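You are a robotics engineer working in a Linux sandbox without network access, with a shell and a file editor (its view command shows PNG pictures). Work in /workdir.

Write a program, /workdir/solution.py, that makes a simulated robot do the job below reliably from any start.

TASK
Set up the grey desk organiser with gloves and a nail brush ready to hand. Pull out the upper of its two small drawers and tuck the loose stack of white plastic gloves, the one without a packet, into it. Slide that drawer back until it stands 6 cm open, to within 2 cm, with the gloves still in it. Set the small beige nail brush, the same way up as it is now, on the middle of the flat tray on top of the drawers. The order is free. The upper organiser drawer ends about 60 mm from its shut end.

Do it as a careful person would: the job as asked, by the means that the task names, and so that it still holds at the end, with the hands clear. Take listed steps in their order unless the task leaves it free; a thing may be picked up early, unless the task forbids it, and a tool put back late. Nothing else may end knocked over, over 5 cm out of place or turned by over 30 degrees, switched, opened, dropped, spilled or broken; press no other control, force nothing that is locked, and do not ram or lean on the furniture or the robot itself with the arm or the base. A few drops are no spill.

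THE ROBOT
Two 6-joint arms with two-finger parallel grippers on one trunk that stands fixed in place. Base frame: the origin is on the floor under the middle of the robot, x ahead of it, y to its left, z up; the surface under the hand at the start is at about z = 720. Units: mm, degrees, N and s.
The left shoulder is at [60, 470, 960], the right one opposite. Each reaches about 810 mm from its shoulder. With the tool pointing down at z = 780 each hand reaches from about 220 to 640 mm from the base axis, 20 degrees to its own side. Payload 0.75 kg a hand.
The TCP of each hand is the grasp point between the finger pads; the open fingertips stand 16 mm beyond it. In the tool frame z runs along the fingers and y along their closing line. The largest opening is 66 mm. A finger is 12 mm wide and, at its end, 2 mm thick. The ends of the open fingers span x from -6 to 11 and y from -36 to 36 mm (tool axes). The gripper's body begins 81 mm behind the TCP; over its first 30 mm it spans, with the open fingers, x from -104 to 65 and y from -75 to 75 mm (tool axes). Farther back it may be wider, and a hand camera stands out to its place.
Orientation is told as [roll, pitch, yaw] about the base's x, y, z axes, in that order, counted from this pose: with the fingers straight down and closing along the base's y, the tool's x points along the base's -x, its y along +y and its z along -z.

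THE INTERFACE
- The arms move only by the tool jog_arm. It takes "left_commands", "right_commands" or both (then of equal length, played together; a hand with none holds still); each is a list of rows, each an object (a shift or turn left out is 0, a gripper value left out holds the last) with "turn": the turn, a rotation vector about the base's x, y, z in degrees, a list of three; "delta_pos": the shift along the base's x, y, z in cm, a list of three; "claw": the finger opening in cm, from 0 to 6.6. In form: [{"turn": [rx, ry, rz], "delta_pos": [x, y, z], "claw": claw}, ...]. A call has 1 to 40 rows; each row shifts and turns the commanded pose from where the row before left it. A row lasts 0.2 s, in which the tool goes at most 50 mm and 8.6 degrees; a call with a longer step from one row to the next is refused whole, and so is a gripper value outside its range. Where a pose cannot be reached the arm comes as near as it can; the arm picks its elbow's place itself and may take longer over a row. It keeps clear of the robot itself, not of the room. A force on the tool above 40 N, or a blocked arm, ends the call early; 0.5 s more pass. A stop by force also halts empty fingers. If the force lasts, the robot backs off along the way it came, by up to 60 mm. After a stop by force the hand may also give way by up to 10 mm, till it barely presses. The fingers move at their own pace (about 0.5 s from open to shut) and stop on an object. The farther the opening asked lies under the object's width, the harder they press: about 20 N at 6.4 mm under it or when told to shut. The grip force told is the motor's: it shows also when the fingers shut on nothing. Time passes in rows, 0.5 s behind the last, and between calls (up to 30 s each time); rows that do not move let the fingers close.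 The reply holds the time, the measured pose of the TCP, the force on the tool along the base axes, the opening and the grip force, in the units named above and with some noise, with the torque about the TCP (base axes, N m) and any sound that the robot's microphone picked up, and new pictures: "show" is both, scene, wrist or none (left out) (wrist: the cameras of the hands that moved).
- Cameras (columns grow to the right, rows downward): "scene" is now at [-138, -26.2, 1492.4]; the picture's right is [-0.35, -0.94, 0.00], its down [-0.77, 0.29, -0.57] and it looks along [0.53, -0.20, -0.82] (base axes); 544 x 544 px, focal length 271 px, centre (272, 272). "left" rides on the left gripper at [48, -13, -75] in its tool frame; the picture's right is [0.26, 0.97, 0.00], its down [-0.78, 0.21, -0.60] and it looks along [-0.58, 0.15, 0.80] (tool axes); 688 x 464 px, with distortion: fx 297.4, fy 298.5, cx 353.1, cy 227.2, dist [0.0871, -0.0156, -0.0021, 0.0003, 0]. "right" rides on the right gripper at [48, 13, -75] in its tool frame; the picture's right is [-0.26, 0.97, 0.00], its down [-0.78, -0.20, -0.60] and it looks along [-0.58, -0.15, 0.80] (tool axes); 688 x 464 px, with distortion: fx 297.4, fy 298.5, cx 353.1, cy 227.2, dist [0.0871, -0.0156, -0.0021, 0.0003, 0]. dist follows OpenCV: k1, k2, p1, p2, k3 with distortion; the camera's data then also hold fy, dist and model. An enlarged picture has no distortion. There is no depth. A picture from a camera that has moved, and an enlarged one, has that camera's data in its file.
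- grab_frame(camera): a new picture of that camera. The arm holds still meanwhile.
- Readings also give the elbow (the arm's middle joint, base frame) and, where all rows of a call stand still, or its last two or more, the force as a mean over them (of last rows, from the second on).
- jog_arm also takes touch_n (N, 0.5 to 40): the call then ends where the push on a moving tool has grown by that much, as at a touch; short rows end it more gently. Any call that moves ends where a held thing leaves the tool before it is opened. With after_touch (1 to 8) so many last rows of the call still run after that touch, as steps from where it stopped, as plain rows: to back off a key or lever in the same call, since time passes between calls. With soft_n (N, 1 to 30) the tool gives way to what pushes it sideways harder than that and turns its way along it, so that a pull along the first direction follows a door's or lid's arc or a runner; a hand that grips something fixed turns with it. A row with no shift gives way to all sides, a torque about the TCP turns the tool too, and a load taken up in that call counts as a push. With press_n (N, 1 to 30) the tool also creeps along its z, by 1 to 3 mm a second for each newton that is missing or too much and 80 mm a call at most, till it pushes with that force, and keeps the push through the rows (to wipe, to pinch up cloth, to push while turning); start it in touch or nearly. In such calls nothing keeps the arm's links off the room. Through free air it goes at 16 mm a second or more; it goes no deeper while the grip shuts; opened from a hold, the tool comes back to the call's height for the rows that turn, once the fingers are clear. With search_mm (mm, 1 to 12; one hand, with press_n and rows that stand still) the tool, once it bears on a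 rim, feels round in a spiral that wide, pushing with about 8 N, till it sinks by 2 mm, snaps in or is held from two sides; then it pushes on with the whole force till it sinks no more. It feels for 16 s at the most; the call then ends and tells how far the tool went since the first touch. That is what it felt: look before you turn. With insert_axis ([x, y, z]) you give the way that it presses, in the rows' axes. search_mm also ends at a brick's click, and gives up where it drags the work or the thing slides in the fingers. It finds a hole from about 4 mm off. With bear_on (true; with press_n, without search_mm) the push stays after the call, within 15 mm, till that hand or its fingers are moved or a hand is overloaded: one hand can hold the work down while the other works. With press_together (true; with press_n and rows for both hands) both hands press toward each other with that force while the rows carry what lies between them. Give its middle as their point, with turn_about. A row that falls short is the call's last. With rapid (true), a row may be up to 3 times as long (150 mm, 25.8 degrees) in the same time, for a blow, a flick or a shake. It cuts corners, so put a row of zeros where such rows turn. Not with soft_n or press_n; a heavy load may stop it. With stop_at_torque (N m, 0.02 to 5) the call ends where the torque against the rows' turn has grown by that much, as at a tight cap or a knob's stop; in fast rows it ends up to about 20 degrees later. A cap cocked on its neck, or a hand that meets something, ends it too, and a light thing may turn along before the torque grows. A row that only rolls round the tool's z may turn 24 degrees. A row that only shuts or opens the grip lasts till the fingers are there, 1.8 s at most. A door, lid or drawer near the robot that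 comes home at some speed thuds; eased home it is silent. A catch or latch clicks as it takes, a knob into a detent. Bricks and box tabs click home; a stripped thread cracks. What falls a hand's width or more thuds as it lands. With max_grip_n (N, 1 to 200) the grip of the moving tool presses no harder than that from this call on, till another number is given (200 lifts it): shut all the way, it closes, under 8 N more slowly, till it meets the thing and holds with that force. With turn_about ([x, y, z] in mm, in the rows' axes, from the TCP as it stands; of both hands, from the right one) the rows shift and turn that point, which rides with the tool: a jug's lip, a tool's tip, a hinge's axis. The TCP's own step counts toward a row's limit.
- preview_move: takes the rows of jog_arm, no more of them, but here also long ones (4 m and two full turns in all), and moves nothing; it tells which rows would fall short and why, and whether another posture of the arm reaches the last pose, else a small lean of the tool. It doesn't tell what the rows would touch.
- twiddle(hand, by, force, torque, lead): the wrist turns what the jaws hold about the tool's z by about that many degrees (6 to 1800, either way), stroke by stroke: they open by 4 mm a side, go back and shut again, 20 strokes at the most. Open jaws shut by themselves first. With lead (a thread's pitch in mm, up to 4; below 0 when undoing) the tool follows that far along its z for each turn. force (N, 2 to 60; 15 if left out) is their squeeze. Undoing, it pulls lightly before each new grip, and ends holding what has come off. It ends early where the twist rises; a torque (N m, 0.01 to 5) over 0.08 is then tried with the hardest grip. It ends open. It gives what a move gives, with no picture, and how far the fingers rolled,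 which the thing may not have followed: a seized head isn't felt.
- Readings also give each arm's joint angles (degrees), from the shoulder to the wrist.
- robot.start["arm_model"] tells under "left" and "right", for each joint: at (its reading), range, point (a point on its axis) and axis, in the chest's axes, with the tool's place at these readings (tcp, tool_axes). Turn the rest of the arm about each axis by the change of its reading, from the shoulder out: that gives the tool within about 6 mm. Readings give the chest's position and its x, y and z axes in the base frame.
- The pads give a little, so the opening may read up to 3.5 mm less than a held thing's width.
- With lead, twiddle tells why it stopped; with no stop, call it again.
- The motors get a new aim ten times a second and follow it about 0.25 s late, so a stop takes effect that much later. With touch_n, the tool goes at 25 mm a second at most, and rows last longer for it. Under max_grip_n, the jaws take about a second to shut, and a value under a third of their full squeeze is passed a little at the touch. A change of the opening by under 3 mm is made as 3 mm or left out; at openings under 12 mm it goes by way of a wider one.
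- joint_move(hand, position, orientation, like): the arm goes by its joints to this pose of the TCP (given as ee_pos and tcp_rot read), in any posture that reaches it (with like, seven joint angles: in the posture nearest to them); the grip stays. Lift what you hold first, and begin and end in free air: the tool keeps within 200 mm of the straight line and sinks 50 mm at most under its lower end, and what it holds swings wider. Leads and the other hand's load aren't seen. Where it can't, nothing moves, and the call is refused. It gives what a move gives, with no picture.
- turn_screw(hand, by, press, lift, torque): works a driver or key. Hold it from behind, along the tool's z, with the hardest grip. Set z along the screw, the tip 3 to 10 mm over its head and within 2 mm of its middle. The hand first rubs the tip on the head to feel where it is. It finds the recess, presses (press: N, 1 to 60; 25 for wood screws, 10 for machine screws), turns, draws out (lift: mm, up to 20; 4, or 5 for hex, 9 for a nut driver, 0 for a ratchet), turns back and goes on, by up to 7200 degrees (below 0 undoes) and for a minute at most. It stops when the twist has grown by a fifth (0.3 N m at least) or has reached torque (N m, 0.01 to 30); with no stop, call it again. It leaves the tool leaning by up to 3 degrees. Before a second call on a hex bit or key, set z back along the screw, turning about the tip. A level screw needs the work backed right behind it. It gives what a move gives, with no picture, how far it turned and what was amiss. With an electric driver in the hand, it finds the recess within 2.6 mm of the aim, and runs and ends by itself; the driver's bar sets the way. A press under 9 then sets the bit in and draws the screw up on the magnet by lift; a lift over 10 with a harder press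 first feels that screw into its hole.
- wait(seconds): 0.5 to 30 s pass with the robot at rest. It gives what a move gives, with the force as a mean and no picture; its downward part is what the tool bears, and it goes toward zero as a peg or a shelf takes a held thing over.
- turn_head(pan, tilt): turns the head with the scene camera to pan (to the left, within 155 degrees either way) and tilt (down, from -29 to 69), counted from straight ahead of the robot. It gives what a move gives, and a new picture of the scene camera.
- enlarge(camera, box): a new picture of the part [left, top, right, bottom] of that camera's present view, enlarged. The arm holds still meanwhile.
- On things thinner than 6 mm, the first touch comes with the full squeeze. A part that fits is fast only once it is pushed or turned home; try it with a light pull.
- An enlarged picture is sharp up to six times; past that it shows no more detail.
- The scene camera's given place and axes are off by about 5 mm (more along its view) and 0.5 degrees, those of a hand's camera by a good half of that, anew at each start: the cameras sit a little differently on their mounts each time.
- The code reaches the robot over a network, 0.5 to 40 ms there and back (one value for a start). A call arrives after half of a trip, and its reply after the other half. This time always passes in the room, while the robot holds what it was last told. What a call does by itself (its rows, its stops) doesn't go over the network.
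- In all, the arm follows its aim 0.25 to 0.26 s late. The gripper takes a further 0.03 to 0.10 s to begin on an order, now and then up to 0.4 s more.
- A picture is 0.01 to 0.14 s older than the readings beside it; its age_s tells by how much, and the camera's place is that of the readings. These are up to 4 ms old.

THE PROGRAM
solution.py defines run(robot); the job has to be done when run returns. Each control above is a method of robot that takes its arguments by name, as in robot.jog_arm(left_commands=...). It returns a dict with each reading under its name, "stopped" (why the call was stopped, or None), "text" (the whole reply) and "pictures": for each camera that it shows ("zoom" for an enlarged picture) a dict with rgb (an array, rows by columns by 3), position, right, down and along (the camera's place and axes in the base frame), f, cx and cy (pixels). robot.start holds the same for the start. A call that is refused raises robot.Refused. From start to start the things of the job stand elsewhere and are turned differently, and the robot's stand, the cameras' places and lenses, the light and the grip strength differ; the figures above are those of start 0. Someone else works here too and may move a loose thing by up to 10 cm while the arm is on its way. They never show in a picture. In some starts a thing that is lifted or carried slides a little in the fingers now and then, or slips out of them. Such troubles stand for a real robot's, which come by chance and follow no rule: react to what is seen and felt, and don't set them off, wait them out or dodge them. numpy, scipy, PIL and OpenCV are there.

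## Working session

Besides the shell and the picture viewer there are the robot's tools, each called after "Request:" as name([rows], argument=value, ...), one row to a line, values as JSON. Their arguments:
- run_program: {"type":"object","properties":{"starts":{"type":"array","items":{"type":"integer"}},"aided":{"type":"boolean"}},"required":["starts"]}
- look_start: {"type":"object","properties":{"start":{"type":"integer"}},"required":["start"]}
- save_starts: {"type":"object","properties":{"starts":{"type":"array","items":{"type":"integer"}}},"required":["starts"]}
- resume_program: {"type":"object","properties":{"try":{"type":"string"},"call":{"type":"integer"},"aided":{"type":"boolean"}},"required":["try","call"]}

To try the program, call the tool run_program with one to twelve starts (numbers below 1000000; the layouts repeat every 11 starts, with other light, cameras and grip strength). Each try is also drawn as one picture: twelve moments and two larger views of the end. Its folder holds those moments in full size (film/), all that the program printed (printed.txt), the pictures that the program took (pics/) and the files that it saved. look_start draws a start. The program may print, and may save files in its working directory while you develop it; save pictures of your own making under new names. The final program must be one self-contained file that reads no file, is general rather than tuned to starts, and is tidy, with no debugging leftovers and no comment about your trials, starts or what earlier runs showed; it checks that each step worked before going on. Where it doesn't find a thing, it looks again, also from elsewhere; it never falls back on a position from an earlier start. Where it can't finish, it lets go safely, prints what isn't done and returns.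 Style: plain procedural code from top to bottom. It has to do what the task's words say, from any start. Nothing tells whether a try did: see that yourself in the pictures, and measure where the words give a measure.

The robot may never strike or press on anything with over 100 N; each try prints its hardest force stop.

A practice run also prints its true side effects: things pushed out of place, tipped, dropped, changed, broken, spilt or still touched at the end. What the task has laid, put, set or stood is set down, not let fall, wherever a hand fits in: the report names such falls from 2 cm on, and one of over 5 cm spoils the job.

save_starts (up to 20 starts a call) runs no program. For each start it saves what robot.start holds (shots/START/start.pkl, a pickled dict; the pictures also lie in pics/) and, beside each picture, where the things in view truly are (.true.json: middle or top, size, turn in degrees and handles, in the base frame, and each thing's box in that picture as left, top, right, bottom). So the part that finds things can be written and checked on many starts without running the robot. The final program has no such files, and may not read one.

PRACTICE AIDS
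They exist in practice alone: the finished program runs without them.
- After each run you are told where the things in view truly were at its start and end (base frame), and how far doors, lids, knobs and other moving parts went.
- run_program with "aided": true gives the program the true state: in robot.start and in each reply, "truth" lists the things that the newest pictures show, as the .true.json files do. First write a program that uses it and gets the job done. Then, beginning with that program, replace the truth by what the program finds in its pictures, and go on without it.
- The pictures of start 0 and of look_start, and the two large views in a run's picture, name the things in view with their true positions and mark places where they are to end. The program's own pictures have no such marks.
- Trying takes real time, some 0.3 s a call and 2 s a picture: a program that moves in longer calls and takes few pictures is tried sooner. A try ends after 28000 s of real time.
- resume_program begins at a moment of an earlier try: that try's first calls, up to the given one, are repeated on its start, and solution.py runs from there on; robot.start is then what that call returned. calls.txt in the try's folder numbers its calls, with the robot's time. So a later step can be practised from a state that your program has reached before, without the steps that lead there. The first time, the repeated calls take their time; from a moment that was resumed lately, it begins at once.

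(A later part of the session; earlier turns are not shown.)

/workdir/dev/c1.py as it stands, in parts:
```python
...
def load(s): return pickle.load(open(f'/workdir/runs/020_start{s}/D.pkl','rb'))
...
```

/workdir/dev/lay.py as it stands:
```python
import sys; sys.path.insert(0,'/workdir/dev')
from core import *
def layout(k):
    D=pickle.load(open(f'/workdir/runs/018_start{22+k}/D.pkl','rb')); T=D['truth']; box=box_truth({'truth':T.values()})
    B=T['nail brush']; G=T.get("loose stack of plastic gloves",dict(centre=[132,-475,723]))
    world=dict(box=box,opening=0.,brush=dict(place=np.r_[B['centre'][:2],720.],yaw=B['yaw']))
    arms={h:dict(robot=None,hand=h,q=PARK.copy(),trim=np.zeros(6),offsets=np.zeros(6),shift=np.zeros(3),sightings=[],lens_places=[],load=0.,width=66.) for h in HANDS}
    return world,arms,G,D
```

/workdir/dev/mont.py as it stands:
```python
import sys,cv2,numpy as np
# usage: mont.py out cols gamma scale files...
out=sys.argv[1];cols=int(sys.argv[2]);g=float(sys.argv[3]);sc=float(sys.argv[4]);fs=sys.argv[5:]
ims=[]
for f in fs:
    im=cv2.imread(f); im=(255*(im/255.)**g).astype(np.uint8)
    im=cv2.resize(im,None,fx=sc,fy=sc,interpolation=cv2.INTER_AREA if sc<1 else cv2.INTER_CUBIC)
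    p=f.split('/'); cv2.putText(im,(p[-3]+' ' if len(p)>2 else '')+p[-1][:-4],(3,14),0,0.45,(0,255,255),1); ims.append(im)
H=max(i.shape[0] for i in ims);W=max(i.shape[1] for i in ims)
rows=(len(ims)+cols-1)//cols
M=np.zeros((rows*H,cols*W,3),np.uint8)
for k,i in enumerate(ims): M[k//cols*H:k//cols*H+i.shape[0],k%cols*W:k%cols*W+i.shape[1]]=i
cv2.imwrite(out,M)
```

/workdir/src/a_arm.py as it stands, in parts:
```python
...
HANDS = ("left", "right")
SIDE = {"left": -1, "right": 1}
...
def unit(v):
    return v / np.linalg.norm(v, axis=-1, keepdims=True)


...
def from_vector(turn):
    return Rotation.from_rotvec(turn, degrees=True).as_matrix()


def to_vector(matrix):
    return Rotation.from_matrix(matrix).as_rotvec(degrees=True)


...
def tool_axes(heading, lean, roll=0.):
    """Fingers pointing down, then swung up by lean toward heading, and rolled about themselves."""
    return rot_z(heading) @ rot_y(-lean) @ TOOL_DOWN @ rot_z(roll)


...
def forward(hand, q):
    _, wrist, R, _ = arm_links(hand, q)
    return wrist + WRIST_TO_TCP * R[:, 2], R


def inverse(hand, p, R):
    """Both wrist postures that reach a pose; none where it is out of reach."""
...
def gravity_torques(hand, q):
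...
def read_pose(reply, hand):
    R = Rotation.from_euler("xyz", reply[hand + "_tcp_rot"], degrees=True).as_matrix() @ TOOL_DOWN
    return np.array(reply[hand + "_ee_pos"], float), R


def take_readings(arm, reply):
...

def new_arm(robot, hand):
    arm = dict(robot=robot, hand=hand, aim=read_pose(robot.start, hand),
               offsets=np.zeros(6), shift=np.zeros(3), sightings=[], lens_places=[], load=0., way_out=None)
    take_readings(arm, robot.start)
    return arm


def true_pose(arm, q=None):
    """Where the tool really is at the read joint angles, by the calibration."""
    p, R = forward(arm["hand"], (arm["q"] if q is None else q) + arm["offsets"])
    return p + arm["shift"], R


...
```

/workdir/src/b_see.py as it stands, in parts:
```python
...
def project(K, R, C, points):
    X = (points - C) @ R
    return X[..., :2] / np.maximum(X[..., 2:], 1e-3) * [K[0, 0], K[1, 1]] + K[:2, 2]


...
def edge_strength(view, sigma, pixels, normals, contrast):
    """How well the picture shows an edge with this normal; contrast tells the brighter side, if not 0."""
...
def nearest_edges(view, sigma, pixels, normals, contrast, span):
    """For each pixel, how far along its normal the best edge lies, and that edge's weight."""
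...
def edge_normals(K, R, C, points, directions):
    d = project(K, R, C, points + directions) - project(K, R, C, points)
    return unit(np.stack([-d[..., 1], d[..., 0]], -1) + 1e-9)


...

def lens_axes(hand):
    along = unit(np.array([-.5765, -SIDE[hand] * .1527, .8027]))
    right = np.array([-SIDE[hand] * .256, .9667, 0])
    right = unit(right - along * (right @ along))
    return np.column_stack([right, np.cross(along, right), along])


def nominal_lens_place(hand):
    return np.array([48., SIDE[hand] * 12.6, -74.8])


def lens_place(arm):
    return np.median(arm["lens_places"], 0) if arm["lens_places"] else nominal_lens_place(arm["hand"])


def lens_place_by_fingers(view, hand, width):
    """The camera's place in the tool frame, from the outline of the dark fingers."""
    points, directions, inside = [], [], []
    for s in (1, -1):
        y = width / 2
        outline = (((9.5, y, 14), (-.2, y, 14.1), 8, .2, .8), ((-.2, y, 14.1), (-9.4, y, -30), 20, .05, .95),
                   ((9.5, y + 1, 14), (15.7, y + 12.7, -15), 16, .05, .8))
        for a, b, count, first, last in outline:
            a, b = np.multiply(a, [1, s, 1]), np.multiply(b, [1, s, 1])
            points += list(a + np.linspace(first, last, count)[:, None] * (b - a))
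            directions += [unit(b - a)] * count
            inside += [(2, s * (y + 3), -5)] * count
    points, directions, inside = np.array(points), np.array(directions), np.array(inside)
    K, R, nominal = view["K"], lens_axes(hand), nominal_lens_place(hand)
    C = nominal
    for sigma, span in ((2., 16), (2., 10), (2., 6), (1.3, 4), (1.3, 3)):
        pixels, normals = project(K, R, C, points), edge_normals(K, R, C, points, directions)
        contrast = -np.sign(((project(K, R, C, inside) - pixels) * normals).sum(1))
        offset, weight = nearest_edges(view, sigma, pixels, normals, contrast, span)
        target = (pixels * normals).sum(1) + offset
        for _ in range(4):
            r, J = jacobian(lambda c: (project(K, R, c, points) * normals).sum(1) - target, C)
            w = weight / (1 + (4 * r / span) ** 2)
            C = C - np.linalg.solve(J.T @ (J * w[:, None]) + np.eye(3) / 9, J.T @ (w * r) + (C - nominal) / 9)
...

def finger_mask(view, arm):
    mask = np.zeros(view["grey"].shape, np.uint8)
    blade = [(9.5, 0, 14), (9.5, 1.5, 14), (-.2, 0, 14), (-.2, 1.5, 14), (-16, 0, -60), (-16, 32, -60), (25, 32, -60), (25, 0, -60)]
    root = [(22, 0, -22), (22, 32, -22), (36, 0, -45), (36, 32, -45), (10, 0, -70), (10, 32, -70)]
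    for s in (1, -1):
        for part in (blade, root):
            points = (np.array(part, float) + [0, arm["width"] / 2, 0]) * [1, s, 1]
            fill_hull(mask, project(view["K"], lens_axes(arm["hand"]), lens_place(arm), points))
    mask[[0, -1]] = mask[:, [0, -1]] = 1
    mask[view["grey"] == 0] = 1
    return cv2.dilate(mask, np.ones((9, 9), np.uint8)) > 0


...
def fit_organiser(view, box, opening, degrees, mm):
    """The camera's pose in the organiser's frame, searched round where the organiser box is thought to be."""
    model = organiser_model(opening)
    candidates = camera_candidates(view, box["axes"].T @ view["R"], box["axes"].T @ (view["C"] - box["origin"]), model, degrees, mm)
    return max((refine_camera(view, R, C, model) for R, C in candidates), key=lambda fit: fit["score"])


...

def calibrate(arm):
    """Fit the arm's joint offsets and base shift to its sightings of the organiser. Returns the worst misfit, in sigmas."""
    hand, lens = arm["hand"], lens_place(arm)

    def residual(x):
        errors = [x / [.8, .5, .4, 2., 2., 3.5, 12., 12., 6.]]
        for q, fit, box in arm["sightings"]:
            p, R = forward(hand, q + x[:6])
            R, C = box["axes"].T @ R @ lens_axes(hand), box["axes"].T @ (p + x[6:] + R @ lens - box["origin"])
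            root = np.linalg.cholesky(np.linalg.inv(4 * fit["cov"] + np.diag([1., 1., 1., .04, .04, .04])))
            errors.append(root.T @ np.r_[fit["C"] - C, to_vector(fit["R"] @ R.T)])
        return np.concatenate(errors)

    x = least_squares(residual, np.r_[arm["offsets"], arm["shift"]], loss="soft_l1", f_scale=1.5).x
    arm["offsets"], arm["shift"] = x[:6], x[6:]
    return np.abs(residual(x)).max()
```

View /tmp/m.png

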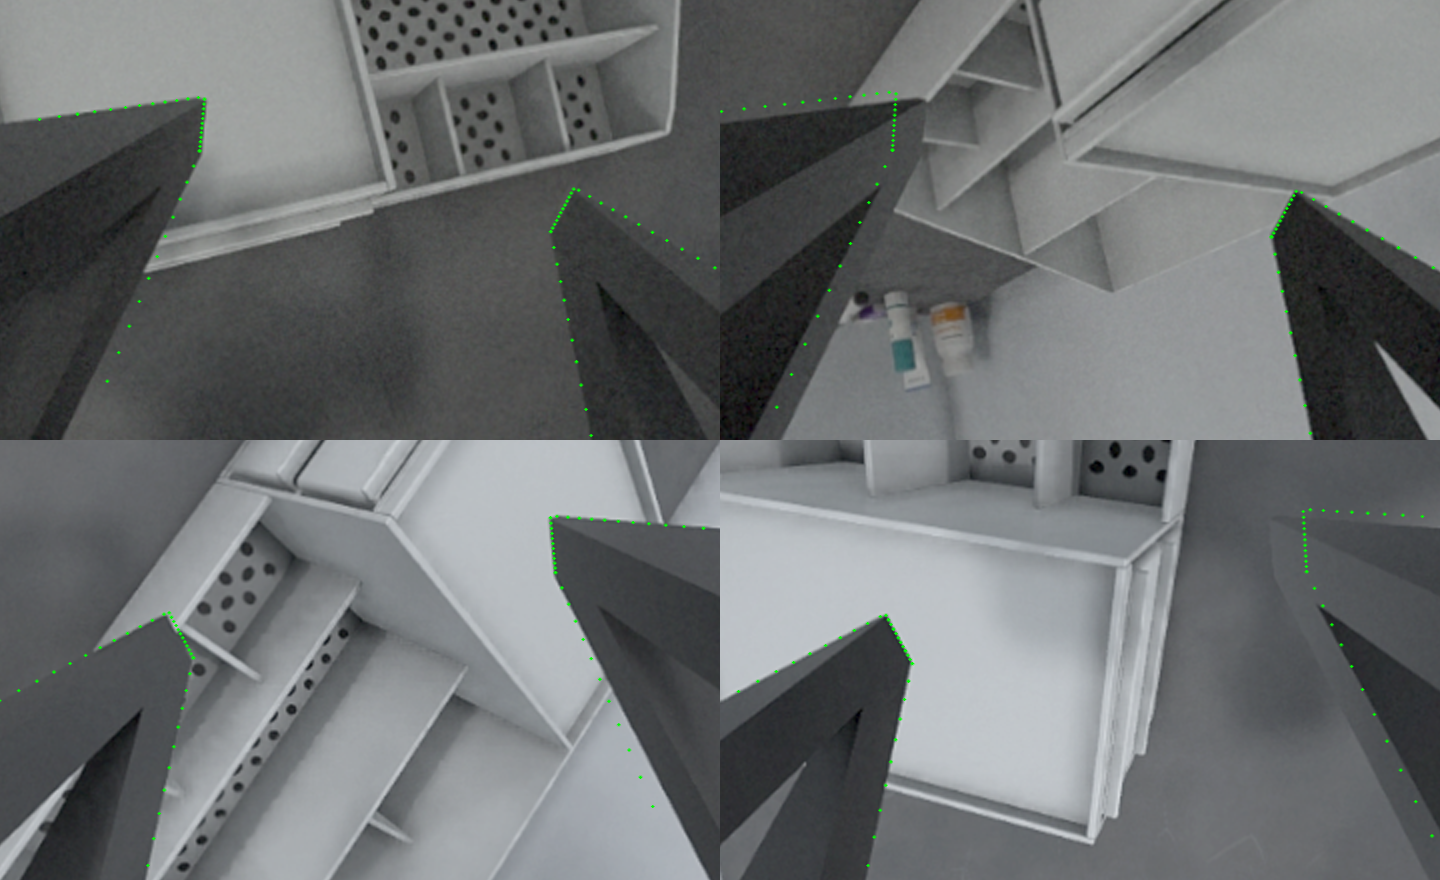

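```bash
cd /workdir/dev; python3 - <<'E'
p='/workdir/src/b_see.py'; s=open(p).read()
i=s.index("def nominal_lens_place"); j=s.index("def finger_mask")
s=s[:i]+'''def nominal_lens_place(hand):
    return np.array([48., SIDE[hand] * 12.6, -74.8])


def lens_place_by_fingers(views, hand):
    """The camera's place in the tool frame, from the outline of the dark, open fingers against the brightest of these views."""
    points, directions, inside = [], [], []
    for s in (1, -1):
        y = OPEN / 2
        outline = (((9.5, y, 14), (-.2, y, 14.1), 10, .2, .8), ((-.2, y, 14.1), (-9.4, y, -30), 12, .05, .4),
                   ((9.5, y + 1, 14), (15.7, y + 12.7, -15), 16, .05, .8))
        for a, b, count, first, last in outline:
            a, b = np.multiply(a, [1, s, 1]), np.multiply(b, [1, s, 1])
            points += list(a + np.linspace(first, last, count)[:, None] * (b - a))
            directions += [unit(b - a)] * count
            inside += [(2, s * (y + 3), -5)] * count
    points, directions, inside = np.array(points), np.array(directions), np.array(inside)
    K, R, nominal = views[0]["K"], lens_axes(hand), nominal_lens_place(hand)
    brightest, normals = dict(grey=np.max([view["grey"] for view in views], 0)), edge_normals(K, R, nominal, points, directions)
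    contrast = -np.sign(((project(K, R, nominal, inside) - project(K, R, nominal, points)) * normals).sum(1))
    tried = nominal + np.stack(np.meshgrid(*[np.arange(-9, 9.1, .75)] * 3), -1).reshape(-1, 1, 3)
    C = tried[np.clip(edge_strength(brightest, 2., project(K, R, tried, points), normals, contrast), 0, 1.2).sum(1).argmax(), 0]
    for span in (4, 3):
        pixels = project(K, R, C, points)
        offset, weight = nearest_edges(brightest, 1.3, pixels, normals, contrast, span)
        target = (pixels * normals).sum(1) + offset
        C = least_squares(lambda c: weight * ((project(K, R, c, points) * normals).sum(1) - target), C, loss="soft_l1").x
    return C


'''+s[j:]
s=s.replace("lens_place(arm)",'arm["lens"]')
open(p,'w').write(s)
E
cat > c6.py <<'E'
from c1 import *
np.set_printoptions(precision=1)
for s in (36,42,43):
  for h in HANDS:
    S=load(s)[h]; V=[dict(d['view'],grey=d['view']['rgb'].astype(np.float32).mean(2)) for d in S if not d['rep']]
    print(s,h,*[lens_place_by_fingers(V[a:b],h)-nominal_lens_place(h) for a,b in ((0,24),(0,4),(4,8),(8,12),(12,16),(16,18),(18,19),(19,20),(20,21))])
E
python3 c6.py
```

```text
36 left [ 3.5 -0.4 -4.5] [ 3.5 -0.4 -4.5] [ 3.5 -0.4 -4.5] [ 3.5 -0.4 -4.5] [ 3.5 -0.4 -4.5] [ 3.5 -0.4 -4.3] [ 3.6 -0.5 -4.5] [ 3.5 -0.4 -4.3] [ 3.6 -0.4 -4.7]
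36 right [ 2.2  0.6 -0.2] [ 2.2  0.6 -0.2] [ 2.2  0.6 -0.2] [ 2.1  0.6 -0.2] [ 2.2  0.6 -0.3] [ 2.2  0.6 -0.3] [ 2.2  0.6 -0.2] [ 2.2  0.6 -0.1] [ 2.3  0.8 -0.2]
42 left [ 5.2 -2.8 -4.6] [ 5.2 -2.8 -4.6] [ 5.2 -2.8 -4.6] [ 5.2 -2.8 -4.6] [ 5.2 -2.8 -4.6] [ 5.1 -2.8 -4.6] [ 5.2 -2.8 -4.9] [ 5.  -2.7 -4.2] [ 5.2 -2.8 -4.6]
42 right [ 1.2 -2.7 -0.2] [ 1.1 -2.7 -0.1] [ 1.1 -2.7 -0. ] [ 1.1 -2.7 -0.1] [ 1.1 -2.7 -0.1] [ 1.7 -2.  -1.8] [ 1.2 -2.7 -0. ] [ 1.1 -2.6 -0.1] [ 4.3 -4.4 -7.2]
43 left [ 1.8  1.2 -0.5] [ 1.8  1.2 -0.5] [ 1.8  1.2 -0.5] [ 1.8  1.2 -0.5] [ 1.8  1.2 -0.4] [ 1.8  1.2 -0.3] [ 1.7  1.3 -0.1] [ 1.7  1.2 -0.1] [ 1.8  1.2 -0.2]
43 right [ 0.9  2.6 -2.9] [ 0.9  2.6 -2.8] [ 0.9  2.6 -2.8] [ 0.9  2.6 -2.9] [ 0.9  2.6 -2.9] [ 0.8  2.6 -2.7] [ 0.8  2.6 -2.8] [ 0.7  2.4 -2. ] [ 0.9  2.6 -3.3]
```

```bash
cd /workdir; python3 - <<'E'
p='/workdir/src/b_see.py'; s=open(p).read()
s=s.replace("def lens_axes(hand):","def nominal_lens_axes(hand):")
s=s.replace('def lens_place_by_fingers(views, hand):','def lens_place_by_fingers(arm, views):')
s=s.replace('K, R, nominal = views[0]["K"], lens_axes(hand), nominal_lens_place(hand)','K, R, nominal = views[0]["K"], arm["lens_axes"], nominal_lens_place(arm["hand"])')
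s=s.replace('lens_axes(arm["hand"])','arm["lens_axes"]')
i=s.index("def calibrate")
s=s[:i]+'''def calibrate(arm):
    """Fit the joints' offsets, the base's shift and the camera's mounting to the arm's sightings of the organiser.

    Returns the misfit of each sighting, in standard deviations."""
    hand, nominal = arm["hand"], nominal_lens_axes(arm["hand"])

    def misfits(x):
        errors = []
        for view, fit, box in arm["sightings"]:
            p, R = forward(hand, view["q"] + x[:6] + FLEX * gravity_torques(hand, view["q"]))
            R, C = box["axes"].T @ R @ from_vector(x[9:]) @ nominal, box["axes"].T @ (p + x[6:9] + R @ arm["lens"] - box["origin"])
            root = np.linalg.cholesky(np.linalg.inv(9 * fit["cov"] + np.diag([1., 1., 1., .04, .04, .04])))
            errors.append(root.T @ np.r_[fit["C"] - C, to_vector(fit["R"] @ R.T)])
        return np.array(errors)

    x, spread = np.zeros(12), np.array([.8, .5, .4, 2., 2., 3.5, 12., 12., 6., .35, .35, .35])
    for loss in ("linear", "soft_l1"):
        arm["lens"] = lens_place_by_fingers(arm, [view for view, _, _ in arm["sightings"]])
        x = least_squares(lambda x: np.r_[x / spread, misfits(x).ravel()], x, loss=loss, f_scale=1.5).x
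        arm.update(offsets=x[:6], shift=x[6:9], lens_axes=from_vector(x[9:]) @ nominal)
    return np.abs(misfits(x)).max(1)
'''
s=s.replace(' + FLEX * gravity_torques(hand, view["q"])','')
open(p,'w').write(s)
import glob,re
for p in glob.glob('/workdir/src/[c-y]_*.py'):
    s=open(p).read(); s=s.replace('lens_axes(arm["hand"])','arm["lens_axes"]').replace("lens_place(arm)",'arm["lens"]'); open(p,'w').write(s)
p='/workdir/src/a_arm.py'; s=open(p).read()
i=s.index("def new_arm"); j=s.index("def true_pose")
s=s[:i]+'''def forget_calibration(arm):
    arm.update(sightings=[], offsets=np.zeros(6), shift=np.zeros(3), lens=nominal_lens_place(arm["hand"]), lens_axes=nominal_lens_axes(arm["hand"]))


def new_arm(robot, hand):
    arm = dict(robot=robot, hand=hand, aim=read_pose(robot.start, hand), load=0., way_out=None)
    forget_calibration(arm)
    take_readings(arm, robot.start)
    return arm


'''+s[j:]
open(p,'w').write(s)
p='/workdir/dev/lay.py'; s=open(p).read()
s=s.replace("    return world,arms,G,D","    for a in arms.values(): forget_calibration(a)\n    return world,arms,G,D"); open(p,'w').write(s)
E
cd dev; cat > c7.py <<'E'
from lay import *
import os
np.set_printoptions(precision=2)
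V=pickle.load(open('views.pkl','rb'))
if not os.path.exists('fits.pkl'):
    F=[fit_organiser(dict(v,R=R,C=C),dict(origin=np.zeros(3),axes=np.eye(3)),0,4.,15.) for s,h,v,R,C,q in V]; pickle.dump(F,open('fits.pkl','wb'))
F=pickle.load(open('fits.pkl','rb')); res={}
for s in (36,42,43):
    box=pickle.load(open(f'/workdir/runs/020_start{s}/D.pkl','rb'))['box']
    for h in HANDS:
        S=[(dict(v,q=q),f,box) for (s2,h2,v,R,C,q),f in zip(V,F) if (s2,h2)==(s,h)]
        A=dict(hand=h); forget_calibration(A); A['sightings']=S; m=calibrate(A); print(s,h,A['offsets'],A['shift'],to_vector(A['lens_axes']@nominal_lens_axes(h).T),np.sort(m)[[12,20,-1]])
        T=[q for x,y in ((280,300),(330,150),(280,400)) for r in (0,90,180,270) for q in inverse(h,np.array([x,-SIDE[h]*y,735.]),tool_axes(0,0,r)) if q[4]>0]
        rnd=np.random.default_rng(0)
        for N in (3,5,7):
          for rep in range(4):
            idx=[int(rnd.integers(len(S)))]
            while len(idx)<N: idx.append(max(range(len(S)),key=lambda i:min(np.linalg.norm(np.clip(S[i][0]['q']-S[j][0]['q'],-45,45)) for j in idx)))
            B=dict(hand=h); forget_calibration(B); B['sightings']=[S[i] for i in idx]; m=calibrate(B)
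            e=[(np.degrees(np.linalg.norm(true_pose(A,q)[1][:,2]-true_pose(B,q)[1][:,2])),abs(true_pose(A,q)[0][2]-true_pose(B,q)[0][2]),m.max()) for q in T]
            res.setdefault(N,[]).append(np.mean(e,0))
for N,r in res.items(): print(N,np.mean(r,0),np.max(r,0))
E
python3 c7.py; cd ..; python3 dev/mont.py /tmp/m.png 2 .8 1 runs/019_start33/pics/{190,195,198,205}_right.png
```

```text
36 left [-0.09  0.08  0.24  0.67  0.96 -0.82] [-1.7  11.65  2.02] [-0.17 -0.12  0.96] [0.55 0.69 0.98]
36 right [-0.4  -0.23  0.4   2.29  0.89  4.23] [0.13 8.96 1.17] [-0.3  -0.01 -0.29] [0.64 0.95 2.74]
42 left [ 0.64 -0.02  0.06  2.   -2.53  6.06] [4.04 2.98 3.97] [0.09 0.09 0.6 ] [0.8  1.63 1.79]
42 right [-1.1   0.08 -0.17  1.98 -1.98  3.32] [-8.15 -3.7  -0.97] [ 0.28 -0.44 -0.88] [0.55 0.82 1.31]
43 left [ 0.18  0.13  0.1   1.81 -1.28  0.22] [-8.01  6.51  1.22] [-0.34 -0.47  1.16] [0.54 0.8  1.32]
43 right [-0.53  0.11  0.1  -0.3   0.15 -2.86] [-15.95   6.85   1.21] [-0.33 -0.01 -0.47] [0.61 0.87 1.31]
3 [0.1  0.5  0.84] [0.27 1.33 1.74]
5 [0.05 0.4  0.98] [0.11 0.76 1.62]
7 [0.05 0.32 1.06] [0.15 0.81 1.72]
```

View /tmp/m.png

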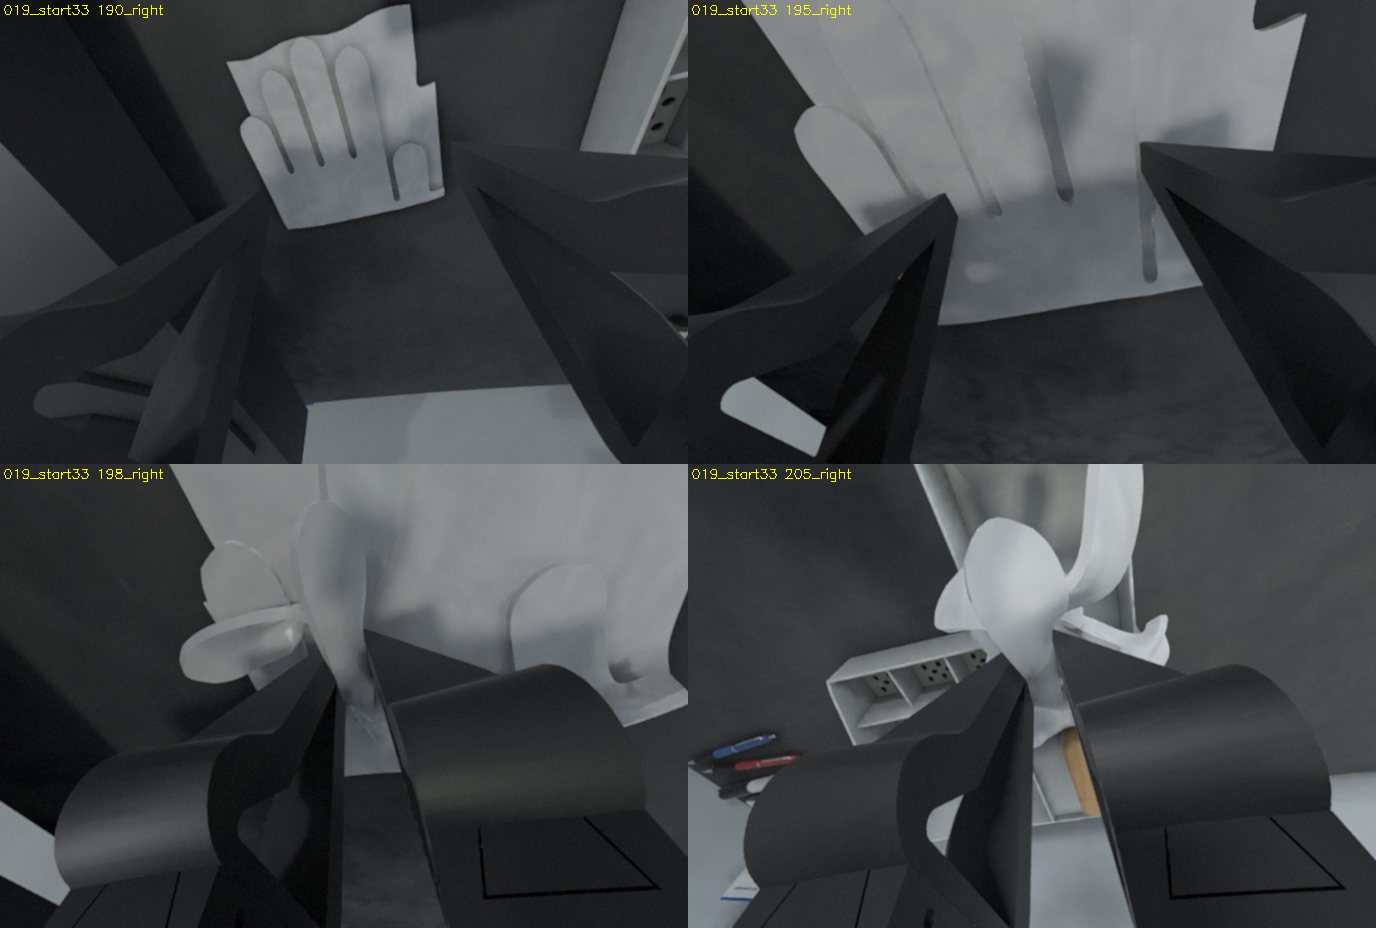

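```bash
cd /workdir; ls; ls src dev; wc -l src/*.py; cat dev/core.py; cat dev/stub.py; cat dev/last.sh
```

```text
dev
pics
runs
shots
solution.py
src
start0
dev:
__pycache__
armdata.pkl
c1.py
c2.py
c3.py
c4.py
c5.py
c6.py
c7.py
core.py
fit1.py
fit2.py
fit3.py
fit4.py
fit5.py
fit6.py
fits.pkl
last.sh
lay.py
lib0.py
mont.py
s1.pkl
s2.pkl
s3.pkl
s4.pkl
s5.pkl
stub.py
t1.py
t2.py
t3.py
t4.py
t5.py
t6.py
views.pkl
vis0.py
vis1.py

src:
a_arm.py
b_see.py
c_find.py
d_plan.py
e_look.py
f_brush.py
g_drawer.py
h_gloves.py
i_run.py
  258 src/a_arm.py
  321 src/b_see.py
  209 src/c_find.py
  148 src/d_plan.py
  166 src/e_look.py
  152 src/f_brush.py
   90 src/g_drawer.py
  152 src/h_gloves.py
   46 src/i_run.py
 1542 total
import glob
for _f in sorted(glob.glob('/workdir/src/[a-y]_*.py')): exec(compile(open(_f).read(),_f,'exec'))
import pickle,contextlib,time
np.set_printoptions(suppress=True,linewidth=200,precision=1)
def truth(r): return {t['name']:t for t in r['truth']}
def box_truth(r):
    T=truth(r); u=T['upper organiser drawer']; A=rot_z(bearing(-np.array(u['axis'])))
    return dict(origin=np.r_[(np.array(T['top tray of the organiser']['top'])-A@[92,0,0])[:2],720.],axes=A)
def draw_fit(view,fit,opening,name,g=.6):
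    im=(255*(view['rgb'][...,::-1]/255.)**g).astype(np.uint8).copy(); im[view['hidden'],0]=110
    if 'R' in fit:
        P,_,c=visible_edges(view,fit['R'],fit['C'],organiser_model(opening),4)
        for p,k in zip(project(view['K'],fit['R'],fit['C'],P),c): cv2.circle(im,tuple(int(v) for v in np.round(p*8)),5,(0,255,0) if k else (255,128,0),-1,cv2.LINE_AA,3)
    cv2.imwrite(name,im)
def st(arm,tag='',r=None):
    p,R=true_pose(arm); print(tag,arm['hand'][0],'tip',p+R@FINGERTIP,'z',np.round(R[:,2]*100),'q',arm['q'].round(0),'F',arm['force'],'w',arm['width'],(r['stopped'] or '',r.get('sound',''),r['time']) if r else '')
def save_state(arms,box,name): pickle.dump(({h:{k:v for k,v in a.items() if k!='robot'} for h,a in arms.items()},box),open(name,'wb'))
def load_state(robot,name):
    arms,box=pickle.load(open(name,'rb'))
    for a in arms.values(): a['robot']=robot
    return arms,box
def zoom_at(robot,cam,P,half,name=None):
    px=pixels_of(cam,P); b=[int(px[0]-half),int(px[1]-half),int(px[0]+half),int(px[1]+half)]
    r=robot.enlarge(camera='scene',box=b)
    if name: cv2.imwrite(name,r['pictures']['zoom']['rgb'][...,::-1])
    return r
def post(arm,p,R,sign=1):
    return [q for q in inverse(arm['hand'],np.array(p,float)-arm['shift'],R) if q[4]*sign>0][0]-arm['offsets']
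def sight(arm,box,op,deg,mm,name):
    v=hand_view(arm)
    if arm['width']>60:
        C,ql=lens_place_by_fingers(v,arm['hand'],arm['width']); print('lens',C-nominal_lens_place(arm['hand']),round(ql,2))
        if ql>.5: arm['lens_places'].append(C)
    place_camera(v,arm); fit=fit_organiser(v,box,op,deg,mm); draw_fit(v,fit,op,name)
    print('fit',round(fit['score'],2),box['axes']@fit['C']+box['origin']-v['C'],to_vector(box['axes']@fit['R']@v['R'].T))
    return v,fit
def tr(r):
    T=truth(r); print('   truth',{k[:14]:(t.get('centre'),t.get('now',t.get('yaw'))) for k,t in T.items() if k in('upper organiser drawer','desk organiser','nail brush','loose stack of plastic gloves')})
def shot(robot,cam,P,half,name):
    r=zoom_at(robot,cam,P,half,name)
    if "truth" in r: tr(r); tg(r)
def wshot(arm,name):
    r=arm['robot'].grab_frame(camera=arm['hand']); cv2.imwrite(name,r['pictures'][arm['hand']]['rgb'][...,::-1])
    if "truth" in r: tr(r); tg(r)
def tg(r):
    T=truth(r).get('loose stack of plastic gloves')
    if T: print('   gloves',{k:v for k,v in T.items() if k not in('name','box','corners')})

CNT=[0]
def fmt(x):
    if isinstance(x,dict): return '{'+' '.join(k+':'+fmt(v) for k,v in x.items() if k!='outline')+'}'
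    if isinstance(x,(tuple,list)): return '('+' '.join(fmt(v) for v in x)+')'
    if isinstance(x,np.ndarray): return np.array2string(x.ravel(),precision=2 if np.abs(x).max()<=1.01 else 1,separator=',').replace(' ','')
    if isinstance(x,(float,np.floating)): return '%.2f'%x
    return str(x)
def debug(*a): print(*[fmt(x) for x in a])
def debug_fit(view,fit,world,box):
    CNT[0]+=1; draw_fit(view,fit,world['opening'],'fit%02d.png'%CNT[0])
    debug('fit',CNT[0],fit['score'],*((box['axes']@fit['C']+box['origin']-view['C'],to_vector(box['axes']@fit['R']@view['R'].T)) if 'R' in fit else ()))
def short_truth(r):
    if 'truth' not in r: return ''
    T=truth(r); o=[]
    for k,keys in (('desk organiser',('centre','yaw')),('upper organiser drawer',('now',)),('nail brush',('centre','yaw','tilt')),('loose stack of plastic gloves',('centre','top_z','own_corners'))):
        if k in T: o.append(k[:5]+fmt([np.array(T[k][j],float).round().astype(int) if isinstance(T[k].get(j),list) else T[k].get(j) for j in keys]))
    return ' '.join(o)
def debug_truth(arm,tag):
    p,R=true_pose(arm); debug(tag,'tip',p+R@FINGERTIP,'w',arm['width'],'F',arm['force'],'q',arm['q'].round())
    if 'truth' in arm['robot'].start: print('    T',short_truth(arm['robot'].grab_frame(camera=arm['hand'])))
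def debug_world(robot,world):
    b=world['box']; g=world['gloves']
    debug('WORLD',b['origin'],bearing(b['axes'][:,0]),'op',world['opening'],'brush',world['brush'] and (in_box(b,world['brush']['place']),world['brush']['yaw'],world['brush']['overlap']),'gloves',g and (g['place'],g['area'],g['yaw']),world['tucked'])
    r=robot.wait(seconds=.5); print('    t',r['time'],short_truth(r))
import sys; sys.path.insert(0,'/workdir/dev')
import core, contextlib, traceback
def run(robot):
    with open('out.txt','w',buffering=1) as f, contextlib.redirect_stdout(f):
        try: core.run(robot)
        except Exception: traceback.print_exc(file=f)
#!/bin/bash
ls -d /workdir/runs/* | tail -1
```

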